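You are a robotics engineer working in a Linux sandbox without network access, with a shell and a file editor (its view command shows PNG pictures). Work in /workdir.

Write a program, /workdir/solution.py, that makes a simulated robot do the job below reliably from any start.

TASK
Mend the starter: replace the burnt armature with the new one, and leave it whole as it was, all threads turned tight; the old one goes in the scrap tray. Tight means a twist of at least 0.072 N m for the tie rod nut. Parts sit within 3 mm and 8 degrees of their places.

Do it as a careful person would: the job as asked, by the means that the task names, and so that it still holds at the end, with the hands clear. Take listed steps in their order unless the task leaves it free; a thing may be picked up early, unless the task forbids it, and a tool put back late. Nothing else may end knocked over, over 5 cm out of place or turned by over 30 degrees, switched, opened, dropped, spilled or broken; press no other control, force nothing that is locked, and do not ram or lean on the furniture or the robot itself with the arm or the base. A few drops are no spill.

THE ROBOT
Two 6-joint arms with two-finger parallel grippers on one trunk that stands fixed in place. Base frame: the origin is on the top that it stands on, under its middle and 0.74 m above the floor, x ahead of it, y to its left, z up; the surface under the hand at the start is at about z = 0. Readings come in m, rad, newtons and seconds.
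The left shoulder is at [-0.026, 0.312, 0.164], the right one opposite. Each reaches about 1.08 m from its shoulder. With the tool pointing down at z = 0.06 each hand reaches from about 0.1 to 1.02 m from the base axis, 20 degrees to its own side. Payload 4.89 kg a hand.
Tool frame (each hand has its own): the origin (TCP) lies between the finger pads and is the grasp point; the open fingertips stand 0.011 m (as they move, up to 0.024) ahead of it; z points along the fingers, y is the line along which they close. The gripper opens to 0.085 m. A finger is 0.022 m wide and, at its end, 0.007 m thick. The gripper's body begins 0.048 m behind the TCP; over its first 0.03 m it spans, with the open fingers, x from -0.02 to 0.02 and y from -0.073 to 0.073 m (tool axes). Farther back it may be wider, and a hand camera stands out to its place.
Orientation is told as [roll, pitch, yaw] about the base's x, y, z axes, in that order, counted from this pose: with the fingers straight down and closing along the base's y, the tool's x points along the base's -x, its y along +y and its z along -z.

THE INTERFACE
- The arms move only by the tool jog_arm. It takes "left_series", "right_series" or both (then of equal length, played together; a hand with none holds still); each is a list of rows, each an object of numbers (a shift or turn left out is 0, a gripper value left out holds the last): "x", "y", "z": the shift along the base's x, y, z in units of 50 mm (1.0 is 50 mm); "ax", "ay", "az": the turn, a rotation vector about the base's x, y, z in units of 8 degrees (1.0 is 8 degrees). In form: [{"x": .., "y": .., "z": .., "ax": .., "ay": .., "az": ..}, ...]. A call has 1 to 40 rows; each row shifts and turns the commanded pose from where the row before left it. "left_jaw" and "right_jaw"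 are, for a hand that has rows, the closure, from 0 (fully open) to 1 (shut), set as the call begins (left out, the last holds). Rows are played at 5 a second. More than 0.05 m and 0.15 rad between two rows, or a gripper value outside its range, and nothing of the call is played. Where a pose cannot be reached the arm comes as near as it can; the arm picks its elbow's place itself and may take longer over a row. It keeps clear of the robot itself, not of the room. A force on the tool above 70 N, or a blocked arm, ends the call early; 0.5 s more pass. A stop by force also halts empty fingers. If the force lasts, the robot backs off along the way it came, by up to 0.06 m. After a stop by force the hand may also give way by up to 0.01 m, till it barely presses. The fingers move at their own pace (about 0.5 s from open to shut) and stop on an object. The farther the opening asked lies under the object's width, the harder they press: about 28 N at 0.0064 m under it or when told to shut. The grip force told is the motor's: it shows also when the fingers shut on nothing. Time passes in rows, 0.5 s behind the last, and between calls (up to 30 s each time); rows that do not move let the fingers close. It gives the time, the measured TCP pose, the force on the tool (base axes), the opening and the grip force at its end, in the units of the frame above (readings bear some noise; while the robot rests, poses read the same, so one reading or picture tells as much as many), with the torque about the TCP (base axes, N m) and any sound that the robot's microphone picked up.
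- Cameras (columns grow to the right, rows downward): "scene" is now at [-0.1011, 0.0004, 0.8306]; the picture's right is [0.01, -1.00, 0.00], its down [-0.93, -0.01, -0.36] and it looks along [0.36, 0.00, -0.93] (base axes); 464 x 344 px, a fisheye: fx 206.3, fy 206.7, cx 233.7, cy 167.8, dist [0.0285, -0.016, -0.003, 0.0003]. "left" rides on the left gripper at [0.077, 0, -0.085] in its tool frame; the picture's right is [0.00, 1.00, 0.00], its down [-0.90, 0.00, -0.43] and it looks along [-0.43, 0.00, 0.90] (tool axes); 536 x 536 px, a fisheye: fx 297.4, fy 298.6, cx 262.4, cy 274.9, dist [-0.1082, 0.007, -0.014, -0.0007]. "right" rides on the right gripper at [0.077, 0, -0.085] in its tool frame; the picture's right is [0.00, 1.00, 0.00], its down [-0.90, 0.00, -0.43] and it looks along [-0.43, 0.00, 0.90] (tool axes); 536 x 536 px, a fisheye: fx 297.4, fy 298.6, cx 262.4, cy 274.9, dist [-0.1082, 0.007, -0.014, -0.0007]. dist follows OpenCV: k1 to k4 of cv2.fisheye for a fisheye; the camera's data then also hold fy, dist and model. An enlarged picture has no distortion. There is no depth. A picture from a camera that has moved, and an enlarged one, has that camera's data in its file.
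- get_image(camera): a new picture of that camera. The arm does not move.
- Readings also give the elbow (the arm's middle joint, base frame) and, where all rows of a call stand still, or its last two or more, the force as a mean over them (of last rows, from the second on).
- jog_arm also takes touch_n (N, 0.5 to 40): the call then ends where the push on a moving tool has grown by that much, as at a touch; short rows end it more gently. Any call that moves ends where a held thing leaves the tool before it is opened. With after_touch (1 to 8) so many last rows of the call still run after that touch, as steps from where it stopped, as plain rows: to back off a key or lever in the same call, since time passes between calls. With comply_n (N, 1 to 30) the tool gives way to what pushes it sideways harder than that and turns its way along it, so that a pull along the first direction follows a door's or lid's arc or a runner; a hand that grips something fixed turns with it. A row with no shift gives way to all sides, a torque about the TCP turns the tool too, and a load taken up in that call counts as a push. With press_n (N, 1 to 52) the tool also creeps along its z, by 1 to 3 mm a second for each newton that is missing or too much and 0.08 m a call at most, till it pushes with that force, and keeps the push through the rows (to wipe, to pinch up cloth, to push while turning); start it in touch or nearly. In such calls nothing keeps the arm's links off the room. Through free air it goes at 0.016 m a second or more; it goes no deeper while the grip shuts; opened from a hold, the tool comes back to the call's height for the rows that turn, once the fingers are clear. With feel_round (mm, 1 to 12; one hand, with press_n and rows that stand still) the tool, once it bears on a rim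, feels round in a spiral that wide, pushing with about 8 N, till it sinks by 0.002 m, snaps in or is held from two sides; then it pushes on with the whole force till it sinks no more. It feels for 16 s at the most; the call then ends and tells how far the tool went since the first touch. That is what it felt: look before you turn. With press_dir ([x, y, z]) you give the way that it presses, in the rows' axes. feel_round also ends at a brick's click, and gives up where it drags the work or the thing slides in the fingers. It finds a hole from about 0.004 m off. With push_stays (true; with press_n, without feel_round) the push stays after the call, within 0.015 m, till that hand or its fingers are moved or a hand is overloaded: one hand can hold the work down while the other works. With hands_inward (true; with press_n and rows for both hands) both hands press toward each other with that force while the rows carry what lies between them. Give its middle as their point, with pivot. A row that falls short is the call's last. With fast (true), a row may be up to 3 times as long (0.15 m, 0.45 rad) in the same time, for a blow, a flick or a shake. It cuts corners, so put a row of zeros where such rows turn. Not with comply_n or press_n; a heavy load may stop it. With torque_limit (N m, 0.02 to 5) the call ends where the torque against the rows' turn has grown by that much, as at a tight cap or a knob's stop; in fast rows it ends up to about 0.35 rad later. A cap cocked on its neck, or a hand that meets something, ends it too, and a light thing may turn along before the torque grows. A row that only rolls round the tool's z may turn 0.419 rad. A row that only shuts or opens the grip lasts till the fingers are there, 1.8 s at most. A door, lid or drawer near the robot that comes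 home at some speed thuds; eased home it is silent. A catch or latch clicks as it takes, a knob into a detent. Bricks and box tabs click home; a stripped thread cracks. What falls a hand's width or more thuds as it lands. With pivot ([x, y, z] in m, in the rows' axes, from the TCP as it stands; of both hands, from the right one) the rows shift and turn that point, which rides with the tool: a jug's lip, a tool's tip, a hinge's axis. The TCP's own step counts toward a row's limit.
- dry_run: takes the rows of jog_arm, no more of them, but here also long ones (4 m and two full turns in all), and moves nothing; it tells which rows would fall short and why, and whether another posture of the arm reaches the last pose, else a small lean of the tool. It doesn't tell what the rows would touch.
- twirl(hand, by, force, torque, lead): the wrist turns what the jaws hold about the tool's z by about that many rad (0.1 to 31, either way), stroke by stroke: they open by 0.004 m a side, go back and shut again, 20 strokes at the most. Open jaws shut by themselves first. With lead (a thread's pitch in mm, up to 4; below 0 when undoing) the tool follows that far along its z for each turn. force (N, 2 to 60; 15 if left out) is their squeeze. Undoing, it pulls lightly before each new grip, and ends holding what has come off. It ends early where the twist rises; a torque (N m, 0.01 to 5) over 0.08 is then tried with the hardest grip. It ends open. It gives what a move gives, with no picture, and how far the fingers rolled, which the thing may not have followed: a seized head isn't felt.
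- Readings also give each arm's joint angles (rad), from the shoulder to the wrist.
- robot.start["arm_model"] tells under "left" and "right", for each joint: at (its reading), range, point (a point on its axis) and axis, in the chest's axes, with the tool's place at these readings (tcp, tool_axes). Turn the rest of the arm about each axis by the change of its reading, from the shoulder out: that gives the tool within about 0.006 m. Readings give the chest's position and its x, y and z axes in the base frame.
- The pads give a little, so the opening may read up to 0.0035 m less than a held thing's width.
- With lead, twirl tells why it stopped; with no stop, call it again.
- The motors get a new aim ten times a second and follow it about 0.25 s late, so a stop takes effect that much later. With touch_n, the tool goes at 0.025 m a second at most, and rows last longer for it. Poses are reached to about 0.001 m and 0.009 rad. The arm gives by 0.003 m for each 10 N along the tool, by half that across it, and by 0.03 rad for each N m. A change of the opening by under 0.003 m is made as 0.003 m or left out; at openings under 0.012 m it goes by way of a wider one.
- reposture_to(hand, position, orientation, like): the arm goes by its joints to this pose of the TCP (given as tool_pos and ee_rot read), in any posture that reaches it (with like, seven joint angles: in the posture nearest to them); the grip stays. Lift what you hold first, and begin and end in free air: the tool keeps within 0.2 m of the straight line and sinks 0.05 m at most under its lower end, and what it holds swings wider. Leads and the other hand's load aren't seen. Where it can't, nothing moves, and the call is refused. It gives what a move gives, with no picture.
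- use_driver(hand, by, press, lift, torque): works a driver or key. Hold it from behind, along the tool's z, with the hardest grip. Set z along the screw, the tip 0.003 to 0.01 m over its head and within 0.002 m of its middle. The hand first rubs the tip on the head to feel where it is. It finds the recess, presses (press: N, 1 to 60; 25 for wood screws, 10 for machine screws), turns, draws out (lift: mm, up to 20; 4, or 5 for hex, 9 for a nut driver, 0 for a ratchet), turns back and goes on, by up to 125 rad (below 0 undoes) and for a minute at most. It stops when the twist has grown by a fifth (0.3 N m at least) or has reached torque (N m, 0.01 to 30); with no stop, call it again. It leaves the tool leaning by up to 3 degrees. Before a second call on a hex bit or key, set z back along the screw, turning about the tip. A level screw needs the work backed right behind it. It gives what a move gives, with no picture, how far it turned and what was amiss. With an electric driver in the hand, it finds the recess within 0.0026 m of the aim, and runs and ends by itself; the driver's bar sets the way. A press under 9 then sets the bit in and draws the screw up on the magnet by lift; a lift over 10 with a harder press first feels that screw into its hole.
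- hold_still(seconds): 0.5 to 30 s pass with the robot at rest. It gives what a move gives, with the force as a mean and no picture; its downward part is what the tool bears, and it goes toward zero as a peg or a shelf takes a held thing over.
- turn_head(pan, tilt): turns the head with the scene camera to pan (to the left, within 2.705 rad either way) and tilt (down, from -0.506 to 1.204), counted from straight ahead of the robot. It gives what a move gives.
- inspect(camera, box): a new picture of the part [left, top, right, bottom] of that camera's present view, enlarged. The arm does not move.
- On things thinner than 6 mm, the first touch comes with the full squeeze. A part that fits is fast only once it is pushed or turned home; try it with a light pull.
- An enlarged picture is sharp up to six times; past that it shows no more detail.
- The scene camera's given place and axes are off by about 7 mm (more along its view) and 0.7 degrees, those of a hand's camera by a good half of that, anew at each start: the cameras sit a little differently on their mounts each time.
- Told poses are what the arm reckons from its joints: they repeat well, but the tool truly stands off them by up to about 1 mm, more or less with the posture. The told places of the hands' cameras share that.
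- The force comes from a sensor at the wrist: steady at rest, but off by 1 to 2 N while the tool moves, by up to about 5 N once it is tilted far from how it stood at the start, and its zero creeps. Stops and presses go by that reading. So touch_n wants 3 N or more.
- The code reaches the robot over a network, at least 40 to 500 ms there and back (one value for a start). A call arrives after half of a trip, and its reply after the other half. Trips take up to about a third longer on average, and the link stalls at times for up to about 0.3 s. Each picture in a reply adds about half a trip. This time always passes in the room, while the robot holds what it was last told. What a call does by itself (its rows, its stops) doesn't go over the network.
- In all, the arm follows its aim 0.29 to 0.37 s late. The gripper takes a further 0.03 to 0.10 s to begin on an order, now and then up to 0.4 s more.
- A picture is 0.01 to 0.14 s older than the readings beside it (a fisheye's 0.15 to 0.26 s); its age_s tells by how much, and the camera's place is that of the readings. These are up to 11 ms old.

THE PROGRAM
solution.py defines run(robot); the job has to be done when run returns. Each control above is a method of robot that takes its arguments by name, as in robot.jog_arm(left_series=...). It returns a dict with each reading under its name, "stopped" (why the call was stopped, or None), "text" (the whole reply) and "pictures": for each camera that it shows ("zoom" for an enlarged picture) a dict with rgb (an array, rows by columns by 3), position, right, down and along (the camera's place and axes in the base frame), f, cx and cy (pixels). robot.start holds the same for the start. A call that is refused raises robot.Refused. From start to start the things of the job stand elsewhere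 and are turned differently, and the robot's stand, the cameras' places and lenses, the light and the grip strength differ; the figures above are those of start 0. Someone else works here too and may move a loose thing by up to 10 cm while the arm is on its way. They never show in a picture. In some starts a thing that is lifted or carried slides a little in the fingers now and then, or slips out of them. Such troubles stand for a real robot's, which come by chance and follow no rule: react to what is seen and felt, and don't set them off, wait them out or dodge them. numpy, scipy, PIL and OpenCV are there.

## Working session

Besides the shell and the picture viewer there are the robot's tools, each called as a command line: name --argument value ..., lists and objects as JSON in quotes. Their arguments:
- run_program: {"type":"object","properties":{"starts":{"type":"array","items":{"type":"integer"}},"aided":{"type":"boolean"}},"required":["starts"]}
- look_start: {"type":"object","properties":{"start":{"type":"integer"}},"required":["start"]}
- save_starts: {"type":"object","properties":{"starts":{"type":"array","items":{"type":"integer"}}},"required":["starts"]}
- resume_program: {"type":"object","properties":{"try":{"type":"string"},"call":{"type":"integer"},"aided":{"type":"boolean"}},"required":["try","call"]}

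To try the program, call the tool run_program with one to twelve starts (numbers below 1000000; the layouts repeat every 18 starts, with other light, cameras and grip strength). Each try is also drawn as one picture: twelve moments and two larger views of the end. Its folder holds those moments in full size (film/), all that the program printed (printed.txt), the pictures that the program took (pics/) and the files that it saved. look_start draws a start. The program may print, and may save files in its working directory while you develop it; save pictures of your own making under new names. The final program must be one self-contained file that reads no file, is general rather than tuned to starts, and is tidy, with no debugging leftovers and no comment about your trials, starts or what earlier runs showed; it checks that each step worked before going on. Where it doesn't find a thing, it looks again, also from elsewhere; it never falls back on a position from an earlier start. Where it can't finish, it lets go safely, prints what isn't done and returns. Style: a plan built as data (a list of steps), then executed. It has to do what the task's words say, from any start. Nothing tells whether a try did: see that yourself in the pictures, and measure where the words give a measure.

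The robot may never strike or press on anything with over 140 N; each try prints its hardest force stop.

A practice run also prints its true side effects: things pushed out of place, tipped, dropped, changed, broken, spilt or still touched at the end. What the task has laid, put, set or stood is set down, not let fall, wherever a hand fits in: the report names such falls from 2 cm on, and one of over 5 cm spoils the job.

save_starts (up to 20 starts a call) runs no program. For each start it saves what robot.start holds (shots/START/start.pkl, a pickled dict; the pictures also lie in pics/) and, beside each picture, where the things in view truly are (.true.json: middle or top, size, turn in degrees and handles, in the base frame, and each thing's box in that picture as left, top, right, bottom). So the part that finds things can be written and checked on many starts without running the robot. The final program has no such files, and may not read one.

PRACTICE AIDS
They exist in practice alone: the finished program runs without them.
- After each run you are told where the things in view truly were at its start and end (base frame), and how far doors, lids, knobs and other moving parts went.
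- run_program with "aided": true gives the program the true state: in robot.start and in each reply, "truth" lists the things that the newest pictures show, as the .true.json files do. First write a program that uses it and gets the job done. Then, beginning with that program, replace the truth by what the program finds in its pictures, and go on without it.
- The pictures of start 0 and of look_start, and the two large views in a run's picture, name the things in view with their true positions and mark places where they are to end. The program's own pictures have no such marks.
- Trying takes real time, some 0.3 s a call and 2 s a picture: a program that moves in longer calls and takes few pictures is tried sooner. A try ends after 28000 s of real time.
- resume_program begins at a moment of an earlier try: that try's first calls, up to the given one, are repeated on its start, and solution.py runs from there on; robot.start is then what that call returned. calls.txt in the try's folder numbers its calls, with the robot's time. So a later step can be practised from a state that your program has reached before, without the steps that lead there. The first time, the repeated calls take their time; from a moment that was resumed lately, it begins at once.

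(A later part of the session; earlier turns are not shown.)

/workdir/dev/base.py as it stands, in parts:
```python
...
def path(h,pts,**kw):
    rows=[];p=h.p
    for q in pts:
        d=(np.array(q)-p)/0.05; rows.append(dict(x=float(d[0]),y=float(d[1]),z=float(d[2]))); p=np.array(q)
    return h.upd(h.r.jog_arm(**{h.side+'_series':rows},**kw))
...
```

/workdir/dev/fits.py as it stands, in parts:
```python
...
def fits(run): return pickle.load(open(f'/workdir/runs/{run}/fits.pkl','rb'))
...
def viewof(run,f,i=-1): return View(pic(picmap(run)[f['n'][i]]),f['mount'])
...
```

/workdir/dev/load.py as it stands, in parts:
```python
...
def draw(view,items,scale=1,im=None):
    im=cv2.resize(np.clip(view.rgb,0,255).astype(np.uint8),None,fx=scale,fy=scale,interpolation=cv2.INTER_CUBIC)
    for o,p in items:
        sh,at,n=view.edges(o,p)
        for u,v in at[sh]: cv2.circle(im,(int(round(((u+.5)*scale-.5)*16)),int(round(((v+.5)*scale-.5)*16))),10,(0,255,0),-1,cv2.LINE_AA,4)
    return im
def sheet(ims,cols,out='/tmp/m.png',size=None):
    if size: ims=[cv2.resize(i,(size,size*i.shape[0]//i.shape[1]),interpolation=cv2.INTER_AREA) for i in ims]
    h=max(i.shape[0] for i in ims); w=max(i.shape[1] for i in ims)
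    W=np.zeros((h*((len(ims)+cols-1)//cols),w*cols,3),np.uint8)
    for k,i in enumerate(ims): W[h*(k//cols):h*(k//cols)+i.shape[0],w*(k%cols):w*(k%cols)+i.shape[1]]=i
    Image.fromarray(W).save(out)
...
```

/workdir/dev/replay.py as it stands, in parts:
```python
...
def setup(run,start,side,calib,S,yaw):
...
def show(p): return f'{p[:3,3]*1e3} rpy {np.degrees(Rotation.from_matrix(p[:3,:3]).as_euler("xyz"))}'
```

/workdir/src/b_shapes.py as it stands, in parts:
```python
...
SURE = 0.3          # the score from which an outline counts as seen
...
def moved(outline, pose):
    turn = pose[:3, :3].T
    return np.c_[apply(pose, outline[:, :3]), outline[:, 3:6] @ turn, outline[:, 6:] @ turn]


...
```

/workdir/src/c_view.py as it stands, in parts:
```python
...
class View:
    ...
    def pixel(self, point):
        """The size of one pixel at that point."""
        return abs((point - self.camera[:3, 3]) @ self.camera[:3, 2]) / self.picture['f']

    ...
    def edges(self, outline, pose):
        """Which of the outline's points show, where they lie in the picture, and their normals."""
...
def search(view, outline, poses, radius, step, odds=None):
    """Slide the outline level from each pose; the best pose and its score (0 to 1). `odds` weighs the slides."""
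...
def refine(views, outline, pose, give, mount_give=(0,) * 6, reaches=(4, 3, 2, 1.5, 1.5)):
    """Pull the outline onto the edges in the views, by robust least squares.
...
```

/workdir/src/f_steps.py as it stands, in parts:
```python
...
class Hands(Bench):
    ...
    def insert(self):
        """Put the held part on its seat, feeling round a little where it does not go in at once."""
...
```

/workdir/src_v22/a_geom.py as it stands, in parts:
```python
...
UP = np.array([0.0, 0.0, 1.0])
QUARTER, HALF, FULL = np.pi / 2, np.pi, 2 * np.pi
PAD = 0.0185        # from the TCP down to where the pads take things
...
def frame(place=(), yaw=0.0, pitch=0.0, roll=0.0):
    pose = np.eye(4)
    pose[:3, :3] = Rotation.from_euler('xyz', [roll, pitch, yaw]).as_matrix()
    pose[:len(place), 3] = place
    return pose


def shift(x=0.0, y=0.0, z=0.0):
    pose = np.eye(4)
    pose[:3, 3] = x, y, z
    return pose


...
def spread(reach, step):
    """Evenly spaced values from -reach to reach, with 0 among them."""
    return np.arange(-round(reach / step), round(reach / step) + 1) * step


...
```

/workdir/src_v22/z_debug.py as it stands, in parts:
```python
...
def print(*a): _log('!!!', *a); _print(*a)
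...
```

View /tmp/a.png

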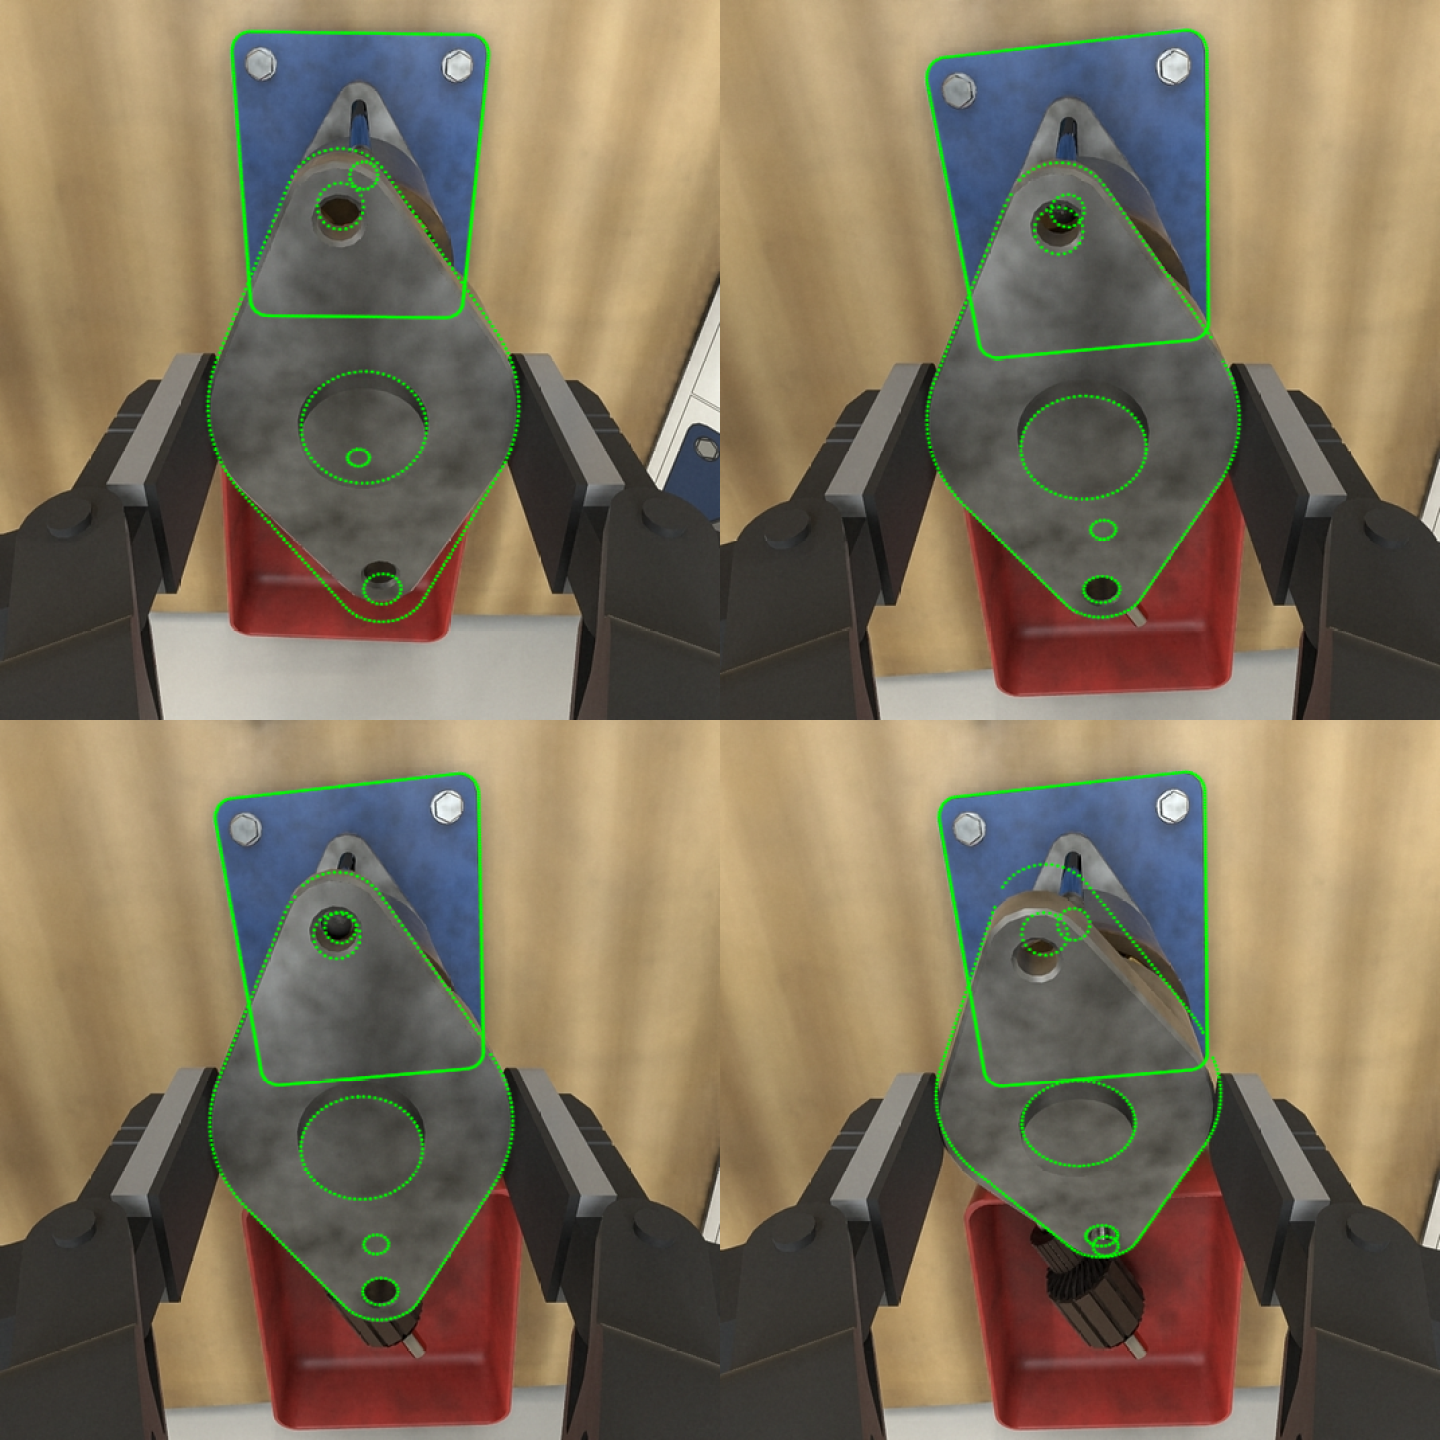

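```bash
cd /workdir; cat src/z_debug.py; cat dev/fits.py | head -40; ls runs | tr '\n' ' ' | cut -c1-3000
```

```text
# ================================================================ DEV ONLY
import pickle as _pk, sys as _sys, time as _time, traceback as _tb
_LOG = open('log.txt', 'w'); _FITS = []; _J = []
def _log(*a): _LOG.write(' '.join(map(str, a)) + '\n'); _LOG.flush()
def _p(p): return '[%.1f %.1f %.1f y%.1f l%.1f]' % (*(1e3 * p[:3, 3]), np.degrees(yaw_of(p)), np.degrees(lean_of(p)))
def _name(o):
    j = _J[0]
    return next((t.name for t in (j.starter, j.tray, *j.parts.values()) if t.outline is o or t.profile is o), 'held ' + j.held.name if j.held else '?')
_WATCH = ('starter case', 'scrap tray', 'tie rod nut', 'end cover', 'brush plate', 'new armature', 'burnt armature')
class _Proxy:
    def __init__(s, r): s._r = r; s.start = r.start; s.Refused = r.Refused; s.n = 0; s.seen = {}
    def __getattr__(s, name):
        def call(**k):
            s.n += 1; o = getattr(s._r, name)(**k); fr = _sys._getframe(1); chain = []
            while fr and len(chain) < 4:
                if fr.f_code.co_name not in ('do', 'move', 'go', 'carry_out', 'run', '_run'): chain.append(fr.f_code.co_name)
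                if fr.f_code.co_name == 'carry_out': break
                fr = fr.f_back
            sd = 'right' if 'right_series' in k or k.get('hand') == 'right' or k.get('camera') == 'right' else 'left'
            if name == 'dry_run':
                if 'short' in o['text']: _log('   DRY', chain[-1], o['text'][:130])
                return o
            if name == 'hold_still' and _J[0].arm: sd = _J[0].arm.side
            for p in o.get('pictures', {}).values(): p['n'] = s.n
            ks = {a: (len(b) if a.endswith('series') else round(b, 3) if isinstance(b, float) else b) for a, b in k.items()}
            line = '#%d t%.0f %s %s %s' % (s.n, o.get('time', 0), '<'.join(c for c in chain if c[0] != '<'), name, ','.join(f'{a[-6:]}={b}' for a, b in ks.items()))
            if sd + '_tool_pos' in o and name != 'inspect':
                line += ' %s F%s Mz%s w%s g%s' % (_p(frame(o[sd + '_tool_pos'], *o[sd + '_ee_rot'][::-1])), o[sd + '_force'], o[sd + '_moment'][2], o[sd + '_grip_width'], o[sd + '_gripper_force'])
            if o.get('stopped'): line += ' STOP ' + str(o['stopped'])[:160]
            ex = [l for l in o['text'].split('\n') if not l.startswith(('time', 'left_', 'right_', 'chest', 'head pan', 'stopped')) and l.strip() and 'joints allow' not in l]
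            if ex and name not in ('inspect', 'get_image'): line += ' TEXT ' + ' | '.join(ex)[:220]
            _log(line)
            tr = o.get('truth')
            if tr:
                tr = tr if isinstance(tr, list) else tr['things']
                new = []
                for t in tr:
                    if t['name'] in _WATCH:
                        txt = '%s %s y%s l%s z%s' % (t['name'], t['centre'][:2], t['yaw'], t['tilt'], t['foot_top_z'][0])
                        if txt not in s.seen: s.seen[txt] = 1; new.append(txt)
                if new: _log('   TRUE', '; '.join(new))
            return o
        return call
_search, _refine = search, refine
def search(view, outline, poses, radius, step, odds=None):
    t = _time.process_time(); pose, score = _search(view, outline, poses, radius, step, odds)
    if _sys._getframe(1).f_code.co_name == 'check_hold' or (_sys._getframe(1).f_code.co_name == '<listcomp>' and score < .3 and radius < .01): return pose, score
    _log('   search', _name(outline), 'r%.0f' % (radius * 1e3), _p(pose), 'score %.2f' % score, 'cpu %.1f' % (_time.process_time() - t))
    _FITS.append(dict(kind='search', n=[view.picture.get('n')], name=_name(outline), outline=outline, pose=pose, mount=view.mount, score=score, by=_sys._getframe(1).f_code.co_name))
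    return pose, score
def refine(views, outline, pose, *a, **k):
    new = _refine(views, outline, pose, *a, **k); by = _sys._getframe(1).f_code.co_name
    _log('   refine', _name(outline), _p(new), ('slip ' + _p(shift(z=PAD) @ inv(_J[0].arm.pose) @ new)) if by == 'check_hold' else '', np.round(views[0].mount * 1e3, 1) if len(views) > 2 else '')
    _FITS.append(dict(kind='refine', n=[v.picture.get('n') for v in views], name=_name(outline), outline=outline, pose=new, mount=views[0].mount, by=by, hand=_J[0].arm.pose))
    return new
_carry, _init, _run, _print = Job.carry_out, Job.__init__, run, print
def _carry_out(self, step, parts):
    _log('=== STEP', step, [p.name for p in parts]); ok = _carry(self, step, parts)
    _pk.dump([{**f, 'outline': f['outline'].astype(np.float32) if f['kind'] == 'refine' or f['score'] < .35 else None} for f in _FITS], open('fits.pkl', 'wb'))
    return ok
def _new_init(self, robot): _J[:] = [self]; _init(self, robot)
Job.carry_out, Job.__init__ = _carry_out, _new_init
_check = Job.check_hold
def _check_hold(self):
    old = self.hold; _check(self)
    if old is not self.hold: _log('   HOLD', _p(old), '->', _p(self.hold))
Job.check_hold = _check_hold
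def print(*a): _log('!!!', *a); _print(*a)
def run(robot):
    try: _run(_Proxy(robot))
    except Exception: _log(_tb.format_exc()); raise
import sys,pickle; sys.path.insert(0,'/workdir/dev')
from load import *
def fits(run): return pickle.load(open(f'/workdir/runs/{run}/fits.pkl','rb'))
import functools,re
@functools.cache
def picmap(run):
    ns=[int(l.split()[0][1:]) for l in open(f'/workdir/runs/{run}/log.txt') if l.startswith('#') and ' inspect ' in l]
    fs=sorted(glob.glob(f'/workdir/runs/{run}/pics/*_zoom.png'),key=lambda f:int(os.path.basename(f).split('_')[0]))
    return dict(zip(ns,fs))
def viewof(run,f,i=-1): return View(pic(picmap(run)[f['n'][i]]),f['mount'])
def label_im(im,t): cv2.putText(im,t,(4,22),0,.8,(255,255,0),2); return im
if __name__=='__main__':
    name,by=sys.argv[1],sys.argv[2]; ims=[]
    for run in sys.argv[4:]:
        for f in fits(run):
            if f['kind']=='refine' and name in f['name'] and (by=='any' or f['by']==by):
                v=viewof(run,f); ims.append(label_im(draw(v,[(f['outline'].astype(float),f['pose'])]),f'{run[9:]}#{f["n"][-1]}'))
    n=int(sys.argv[3]); ims=ims[:n]; sheet(ims,4,size=400); print(len(ims),ims[0].shape)
002_start0 003_start0 004_start0 005_start0 006_start0 007_start0 008_start0 009_start0 010_start1 010_start12 010_start16 010_start20 010_start21 010_start24 010_start27 010_start28 010_start4 010_start5 010_start7 010_start8 011_start0 011_start1 012_start0 012_start11 012_start16 012_start8 013_start0 014_start0 014_start11 015_start0 016_start10 016_start15 016_start18 016_start22 016_start23 016_start26 016_start29 016_start34 017_start1 017_start13 017_start14 017_start17 017_start2 017_start3 017_start6 017_start9 018_start0 018_start12 018_start4 018_start5 018_start7 018_start8 019_start10 019_start13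 019_start16 019_start2 019_start3 019_start7 020_start1 020_start11 020_start14 020_start15 020_start16 020_start17 021_start17 022_start36 022_start40 022_start41 022_start44 022_start45 022_start47 022_start52 022_start53 023_start9 024_start9 025_start37 025_start38 025_start39 025_start42 025_start43 025_start46 025_start48 025_start49 025_start50 025_start51 026_start0 026_start12 026_start13 026_start3 026_start5 026_start7 027_start54 027_start58 027_start59 027_start62 027_start63 027_start65 027_start70 027_start71 027_start76 027_start80 027_start82 027_start88 028_start70 029_start5 030_start108 030_start109 030_start110 030_start112 030_start113 030_start114 030_start116 030_start118 030_start119 030_start121 030_start123 030_start124 tmp 
```

```bash
cd /workdir; cat > /tmp/r113b.py <<'E'
import sys,time; sys.path.insert(0,'/workdir/dev')
from replay import *
j,arm,V,hand=setup('030_start113',113,'right',[20,25,30,37,42,46],(.355,-.385),QUARTER)
c=j.parts['end cover']; hold=shift(z=-PAD-c.grip)
ims=[]
for n in (477,485,491,507,514):
    v=V(n); h=hand(v); pads=h@shift(z=-PAD); outline=moved(c.outline,shift(z=PAD)@hold)
    t=time.time()
    poses=[pads@frame(UP*z,pitch=p)@frame(yaw=y) for z,p,y in product(np.arange(-.01,.003,.002),spread(.6,.04),spread(.28,.04))]
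    found,s=search(v,outline,poses,.004,.0013)
    f=refine([v],outline,found,(0.002, 0.001, 0.002, 0, 0.03, .05))
    print(n,len(poses),'%.1fs'%(time.time()-t),show(inv(pads)@found),round(s,2),'->',show(inv(pads)@f),round(search(v,outline,[f],0,.001)[1],2))
    ims.append(draw(v,[(outline,f)]))
sheet([ims[k] for k in (0,4)],2,'/tmp/a.png',size=720)
E
python3 /tmp/r113b.py
```

```text
views 6 mount [-1.55  6.13  9.   -7.77  2.84 -0.28] starter [ 355.39 -384.96] 90.00589192175909
477 3255 1.9s [-0.  0. -2.] rpy [-0.18 -2.28  4.59] 0.65 -> [-0.72  0.57 -1.2 ] rpy [-0.22 -0.89  5.78] 0.71
485 3255 2.0s [-0.14  1.29 -2.01] rpy [-0.27 -2.28  6.88] 0.66 -> [ 0.46  0.93 -1.93] rpy [-0.22 -2.93  5.63] 0.73
491 3255 1.8s [ 0.  0. -2.] rpy [-0.55 -4.55  6.9 ] 0.64 -> [-0.25  0.6  -1.05] rpy [-0.51 -4.56  6.36] 0.71
507 3255 1.8s [-0.13  1.29 -2.  ] rpy [-0.55 -4.55  6.9 ] 0.65 -> [ 0.66  0.93 -1.92] rpy [-0.48 -4.78  6.02] 0.7
514 3255 1.9s [  0.  -0. -10.] rpy [1.47 9.05 9.28] 0.55 -> [  0.08   0.42 -10.75] rpy [ 1.59  8.84 10.01] 0.64
```

```bash
cd /workdir; cat > /tmp/ch.py <<'E'
import sys,time; sys.path.insert(0,'/workdir/dev')
from fits import *
def show(p): return f'{np.round(p[:3,3]*1e3,1)} {np.round(np.degrees(Rotation.from_matrix(p[:3,:3]).as_euler("xyz")),1)}'
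def old(view,outline,pads,turn):
    slips = product(np.arange(-0.01, 0.003, 0.002), spread(0.21, 0.03))
    found, _ = search(view, outline, [pads @ frame(UP * z, pitch=pitch) for z, pitch in slips], 0.004, 0.0013)
    turns = product(spread(turn, 0.02), spread(0.015, 0.015))
    found, _ = search(view, outline, [found @ frame((), *angles) for angles in turns], 0.001, 0.001)
    return refine([view], outline, found, (0.002, 0.001, 0.002, 0, 0.03, turn / 6))
def new(view,outline,pads,turn):
    slips = product(np.arange(-0.01, 0.003, 0.002), spread(0.27, 0.03), spread(turn, 0.04))
    found, _ = search(view, outline, [pads @ frame(UP * z, pitch=pitch) @ frame(yaw=yaw) for z, pitch,yaw in slips], 0.004, 0.0013)
    turns = product(spread(turn/7, 0.02), spread(0.015, 0.015))
    found, _ = search(view, outline, [found @ frame((), *angles) for angles in turns], 0.001, 0.001)
    return refine([view], outline, found, (0.002, 0.001, 0.002, 0, 0.03, turn / 6))
def verdict(view,outline,pads,found):
    (shown, before, _), (_, after, _) = (view.edges(outline, pose) for pose in (pads, found))
    moved_by = norm(after - before, axis=1)[shown].max(initial=0) * view.pixel(pads[:3, 3])
    o, n = (search(view, outline, [pose], 0, 0.001)[1] for pose in (pads, found))
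    return moved_by > 0.0015 and n > max(SURE, 1.1 * o),o,n
runs=[r for r in sorted(os.listdir('/workdir/runs')) if r[:3] in('022','025','026','027')][int(sys.argv[1])::2]
N=0;t=time.time()
for run in runs:
    try: F=fits(run)
    except Exception: continue
    for f in F:
        if f['kind']=='refine' and f['by']=='check_hold':
            v=viewof(run,f); o=f['outline'].astype(float); pads=f['hand']@shift(z=-PAD); turn=0.3*('armature' not in f['name']); N+=1
            a,b=old(v,o,pads,turn),new(v,o,pads,turn); va,vb=verdict(v,o,pads,a),verdict(v,o,pads,b)
            if va[0] or vb[0]: print(run,f['n'][0],f['name'][5:10],'%.2f'%va[1],'| old',int(va[0]),'%.2f'%va[2],show(inv(pads)@a),'| new',int(vb[0]),'%.2f'%vb[2],show(inv(pads)@b),flush=True)
print(N,time.time()-t)
E
(OMP_NUM_THREADS=1 python3 /tmp/ch.py 0 > /tmp/c0.txt 2>&1 & OMP_NUM_THREADS=1 python3 /tmp/ch.py 1 > /tmp/c1.txt 2>&1; wait); cat /tmp/c0.txt /tmp/c1.txt | sed 's/  */ /g'
```

```text
022_start36 182 end c 0.58 | old 1 0.64 [ 2. -0.1 -0.5] [-0. -0.6 0.5] | new 1 0.64 [ 2. -0.1 -0.5] [-0. -0.6 0.5]
022_start41 389 end c 0.57 | old 1 0.71 [-1.2 0.7 0.9] [ 0. -0.6 -0. ] | new 1 0.71 [-1.2 0.7 0.9] [ 0. -0.6 -0. ]
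022_start41 421 end c 0.63 | old 1 0.70 [ 0.6 0.8 -0.7] [ 0. -1.5 -0.8] | new 1 0.70 [ 0.6 0.8 -0.7] [ 0. -1.5 -0.8]
022_start45 191 end c 0.64 | old 1 0.74 [ 2.6 0.1 -1.4] [ 0. -1.3 -0. ] | new 1 0.74 [ 2.6 0.1 -1.4] [ 0. -1.3 -0. ]
022_start52 179 end c 0.34 | old 1 0.71 [ 3.6 0.7 -0.9] [-0. -1.1 0.6] | new 1 0.71 [ 3.6 0.7 -0.9] [-0. -1.1 0.6]
025_start39 237 brush 0.59 | old 1 0.77 [-2.2 -0.6 1.8] [ 0. -0.3 0.5] | new 1 0.77 [-2.2 -0.6 1.8] [ 0. -0.3 0.5]
025_start43 423 end c 0.25 | old 1 0.58 [ 3.2 0.3 -2.6] [ 0. 10.1 0.2] | new 1 0.58 [ 3.2 0.3 -2.6] [ 0. 10.1 0.2]
025_start43 430 end c 0.54 | old 1 0.65 [-3.7 0.2 2.5] [-0. -0.4 0.1] | new 1 0.65 [-3.7 0.2 2.5] [-0. -0.4 0.1]
025_start43 481 end c 0.34 | old 1 0.63 [-1.5 -0.1 2.6] [0. 5.4 0.1] | new 1 0.63 [-1.5 -0.1 2.6] [0. 5.4 0.1]
025_start43 487 end c 0.51 | old 1 0.64 [-1.8 -0. 2.2] [ 0. -0.6 -0. ] | new 1 0.64 [-1.8 -0. 2.2] [ 0. -0.6 -0. ]
025_start50 342 brush 0.53 | old 1 0.70 [-2. 0.9 1.4] [-0. 0.8 -1.9] | new 1 0.70 [-2. 0.9 1.4] [-0. 0.8 -1.9]
025_start50 415 end c 0.44 | old 1 0.69 [ 0.4 0.1 -0.9] [0. 4.2 0.4] | new 1 0.69 [ 0.4 0.1 -0.9] [0. 4.2 0.4]
025_start50 425 end c 0.40 | old 1 0.63 [-1.8 0.1 2.1] [-0.1 6.6 -0.6] | new 1 0.62 [ 3. 0.2 -3.1] [-0.1 4.3 -0.8]
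026_start0 199 end c 0.38 | old 1 0.73 [2. 0.4 0.4] [0. 0. 0.3] | new 1 0.73 [2. 0.4 0.4] [0. 0. 0.3]
026_start0 270 brush 0.61 | old 1 0.75 [ 0.3 -0.8 0.9] [ 0. -0.6 -1.9] | new 1 0.75 [ 0.3 -0.8 0.9] [ 0. -0.6 -1.9]
026_start0 436 brush 0.54 | old 1 0.76 [-0.3 0.2 -1.8] [0.1 3.3 0.9] | new 1 0.76 [-0.3 0.2 -1.8] [0.1 3.3 0.9]
026_start0 611 end c 0.54 | old 1 0.71 [-0.1 -0.4 0.6] [ 0. -2.8 -0.3] | new 1 0.71 [-0.1 -0.4 0.6] [ 0. -2.8 -0.3]
026_start13 303 brush 0.48 | old 1 0.74 [1. 0.4 1. ] [ 0. -0.2 -0.1] | new 1 0.74 [1. 0.4 1. ] [ 0. -0.2 -0.1]
026_start13 489 brush 0.45 | old 1 0.74 [0.2 0.1 2. ] [0. 0.1 0.6] | new 1 0.74 [0.2 0.1 2. ] [0. 0.1 0.6]
026_start5 186 end c 0.39 | old 1 0.77 [1.9 1.2 0.4] [-0. -0.6 0.2] | new 1 0.77 [1.9 1.2 0.4] [-0. -0.6 0.2]
026_start5 248 brush 0.39 | old 1 0.76 [1.4 0.9 0.9] [ 0. -0.8 -0. ] | new 1 0.76 [1.4 0.9 0.9] [ 0. -0.8 -0. ]
027_start63 349 brush 0.42 | old 1 0.75 [-1.5 1.4 0.5] [ 0. -1.1 -1. ] | new 1 0.75 [-1.5 1.4 0.5] [ 0. -1.1 -1. ]
027_start63 393 end c 0.59 | old 1 0.71 [ 2.3 -0.7 -1.5] [ 0. -1.5 -1.2] | new 1 0.71 [ 2.3 -0.7 -1.5] [ 0. -1.5 -1.2]
027_start63 407 end c 0.61 | old 1 0.70 [0.4 0.1 0.1] [-0. -2.3 0.8] | new 1 0.70 [0.4 0.1 0.1] [-0. -2.3 0.8]
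027_start70 192 end c 0.33 | old 1 0.61 [ 2.1 -0.7 -2.6] [-0.6 -3.9 4.7] | new 1 0.68 [ 1.3 -0.8 -2. ] [-0.2 -1.5 5. ]
027_start76 243 brush 0.50 | old 1 0.76 [-0.9 -0.3 -0.5] [-0. -0.1 -1. ] | new 1 0.76 [-0.9 -0.3 -0.5] [-0. -0.1 -1. ]
027_start82 192 end c 0.62 | old 1 0.70 [ 1.8 -0.4 -0.7] [-0. -1.2 0.3] | new 1 0.70 [ 1.8 -0.4 -0.7] [-0. -1.2 0.3]
141 242.08068656921387
022_start40 194 end c 0.55 | old 1 0.72 [-0.1 -0. -1.1] [ 0. -1.3 -0.4] | new 1 0.72 [-0.1 -0. -1.1] [ 0. -1.3 -0.4]
022_start40 223 brush 0.27 | old 1 0.76 [-2.5 -0.5 -0.4] [-0. -1.7 0.1] | new 1 0.76 [-2.5 -0.5 -0.4] [-0. -1.7 0.1]
022_start40 398 end c 0.36 | old 1 0.69 [ 0.6 -0.6 0.8] [ 0.1 -6. -0.5] | new 1 0.69 [ 0.6 -0.6 0.8] [ 0.1 -6. -0.5]
022_start44 389 new a 0.50 | old 1 0.56 [ 2.9 -0.9 -6.2] [-0. 2.2 -0. ] | new 1 0.56 [ 2.9 -0.9 -6.2] [-0. 2.2 -0. ]
022_start44 442 new a 0.48 | old 1 0.56 [ 2.1 -0.8 -5.6] [-0. 1.4 -0. ] | new 1 0.56 [ 2.1 -0.8 -5.6] [-0. 1.4 -0. ]
022_start44 462 new a 0.47 | old 1 0.51 [ 2.6 1.5 -6. ] [-0. 2.4 -0. ] | new 1 0.51 [ 2.6 1.5 -6. ] [-0. 2.4 -0. ]
022_start44 475 new a 0.39 | old 1 0.57 [-2. 0.2 0.7] [0. 1.5 0. ] | new 1 0.57 [-2. 0.2 0.7] [0. 1.5 0. ]
022_start44 481 new a 0.42 | old 1 0.59 [ 4.1 -1.3 -6.1] [ 0. 6.6 -0. ] | new 1 0.59 [ 4.1 -1.3 -6.1] [ 0. 6.6 -0. ]
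022_start47 202 end c 0.63 | old 1 0.70 [ 1.7 0.7 -1.4] [ 0. -0.8 -0. ] | new 1 0.70 [ 1.7 0.7 -1.4] [ 0. -0.8 -0. ]
022_start47 434 end c 0.28 | old 1 0.72 [ 0.7 0.1 -3.5] [-0. -0.7 -1.8] | new 1 0.72 [ 0.7 0.1 -3.5] [-0. -0.7 -1.8]
022_start53 186 end c 0.38 | old 1 0.58 [ 1.8 0.4 -2.5] [-0.6 -5. 4.8] | new 1 0.70 [ 1.4 0.3 -2.8] [-0.3 -2.8 4.5]
025_start42 189 end c 0.65 | old 1 0.71 [ 1.5 -0.6 -0.8] [-0. -0.8 0.7] | new 1 0.71 [ 1.5 -0.6 -0.8] [-0. -0.8 0.7]
025_start42 310 new a 0.35 | old 1 0.50 [ 2.4 -0.8 -1.8] [-0. 1.5 0. ] | new 1 0.50 [ 2.4 -0.8 -1.8] [-0. 1.5 0. ]
025_start46 527 end c 0.37 | old 1 0.64 [ 1.1 1.1 -1.2] [-0. 4.9 -0.8] | new 1 0.64 [ 1.1 1.1 -1.2] [-0. 4.9 -0.8]
026_start12 190 end c 0.54 | old 1 0.68 [ 2.4 -0.5 -1. ] [-0. -0.7 0.5] | new 1 0.68 [ 2.4 -0.5 -1. ] [-0. -0.7 0.5]
026_start3 194 end c 0.41 | old 1 0.70 [-0.1 -0.5 -0.8] [ 0. -0. 3.7] | new 1 0.71 [ 0.2 -0.5 -1.1] [-0.1 -0.4 3.7]
026_start3 236 end c 0.10 | old 1 0.32 [ 3.3 -0.3 3.5] [-0. 0.6 -0.8] | new 1 0.31 [-2.9 2. -0.5] [0.4 4.2 5. ]
026_start3 493 brush 0.63 | old 1 0.74 [ 1.5 -0.5 -1.7] [ 0.2 -0.1 5.7] | new 1 0.74 [ 1.4 -0.6 -1.6] [ 0.6 -0.1 20.5]
026_start3 536 brush 0.69 | old 1 0.81 [-0.4 -0.3 -1.1] [ -0.5 2.6 -16.1] | new 1 0.81 [-0. -0.2 -1.6] [ -0.5 2. -18.4]
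026_start3 642 end c 0.20 | old 1 0.65 [-0.4 -0.2 -9.8] [-0. -0.3 0.3] | new 1 0.65 [-0.4 -0.2 -9.8] [-0. -0.3 0.3]
027_start58 198 end c 0.36 | old 1 0.62 [ 3.7 0.3 -3.2] [ 0.1 -0.1 4.4] | new 1 0.68 [ 1.6 0. -2.2] [-0.2 -0.9 4.9]
027_start65 190 end c 0.51 | old 1 0.70 [-0.8 -0. -0.7] [-0. -0.7 0. ] | new 1 0.70 [-0.8 -0. -0.7] [-0. -0.7 0. ]
027_start65 360 brush 0.58 | old 1 0.76 [-1.2 0.8 -0.1] [ -0.8 2.6 -13.8] | new 1 0.76 [-1.2 0.8 -0.2] [ -1.1 2.6 -18.3]
027_start65 492 brush 0.63 | old 1 0.79 [ 0.5 0.4 -1.5] [ -0.3 0.1 -11.3] | new 1 0.79 [ 0.9 0.1 -1.9] [ 0.4 0. 14.8]
027_start65 597 brush 0.72 | old 0 0.78 [ 1.8 0.7 -2.1] [ -0.5 1.5 -16.1] | new 1 0.79 [-0. 0.3 -0.5] [ 1.1 1. 19.4]
027_start65 639 brush 0.71 | old 1 0.84 [ 1.2 0.5 -1.9] [ -0. -0.3 -13.7] | new 1 0.84 [ 1.2 0.5 -1.9] [ -0. -0.3 -13.7]
027_start65 686 brush 0.72 | old 1 0.83 [-1.1 -0.6 -0. ] [ -1. 2.1 -17.2] | new 1 0.83 [-1.1 -0.6 -0. ] [ -1. 2.1 -17.2]
027_start65 769 brush 0.72 | old 1 0.79 [ 0.8 0.7 -1.2] [ 0.5 -0.7 -17.1] | new 1 0.80 [ 0.7 0.7 -1. ] [ 0.3 -0.6 -9.1]
027_start65 851 brush 0.70 | old 1 0.79 [ 0.7 0.8 -1.2] [-0.5 -0.6 17.2] | new 0 0.76 [ 1.8 0.9 -2.1] [ 0.6 0. 20.5]
027_start65 895 brush 0.63 | old 1 0.82 [ 1.8 0.4 -1.1] [ 0.3 0.4 11.4] | new 1 0.82 [ 1.8 0.4 -1.1] [ 0.3 0.4 11.4]
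027_start65 965 brush 0.26 | old 1 0.47 [0. 1.4 2.1] [ -0.3 -12.5 1.4] | new 1 0.64 [-0.1 0.2 3.6] [ -0.5 -16.7 2. ]
027_start71 192 end c 0.40 | old 1 0.69 [ 3.2 -0.3 -1.3] [-0. -1.4 0.1] | new 1 0.69 [ 3.2 -0.3 -1.3] [-0. -1.4 0.1]
027_start71 879 brush 0.25 | old 1 0.59 [-0.4 -0.9 -4.9] [ 0. 10.4 0.1] | new 1 0.60 [-2.7 2.6 0.1] [ 5.5 13.5 21.3]
027_start71 1018 brush 0.52 | old 1 0.84 [-0.2 1.2 0.4] [ 0. -6.5 -0.4] | new 1 0.84 [-0.2 1.2 0.4] [ 0. -6.5 -0.4]
027_start71 1064 end c 0.29 | old 1 0.56 [-2.6 0.2 -0.3] [-0.1 -0.7 4.1] | new 1 0.69 [ 0.2 0.3 -2.4] [-0.1 -1.6 3.8]
027_start71 1073 end c 0.50 | old 1 0.70 [ 2.7 0.3 -2.6] [-0.1 -1. 2.2] | new 1 0.70 [ 2.7 0.3 -2.6] [-0.1 -1. 2.2]
027_start71 1083 end c 0.55 | old 1 0.67 [-1. -0.4 1.8] [-0. -1.1 0.8] | new 1 0.67 [-1. -0.4 1.8] [-0. -1.1 0.8]
027_start80 188 end c 0.59 | old 1 0.68 [ 2.7 0.3 -1.2] [-0. -1.5 0.2] | new 1 0.68 [ 2.7 0.3 -1.2] [-0. -1.5 0.2]
027_start88 230 brush 0.53 | old 1 0.78 [-0.2 -0. 2.1] [ 0. -0.6 -1.2] | new 1 0.78 [-0.2 -0. 2.1] [ 0. -0.6 -1.2]
027_start88 475 end c 0.46 | old 1 0.68 [ 0.2 0.5 -0.4] [-0. -5.3 0.3] | new 1 0.68 [ 0.2 0.5 -0.4] [-0. -5.3 0.3]
143 223.3471975326538
```

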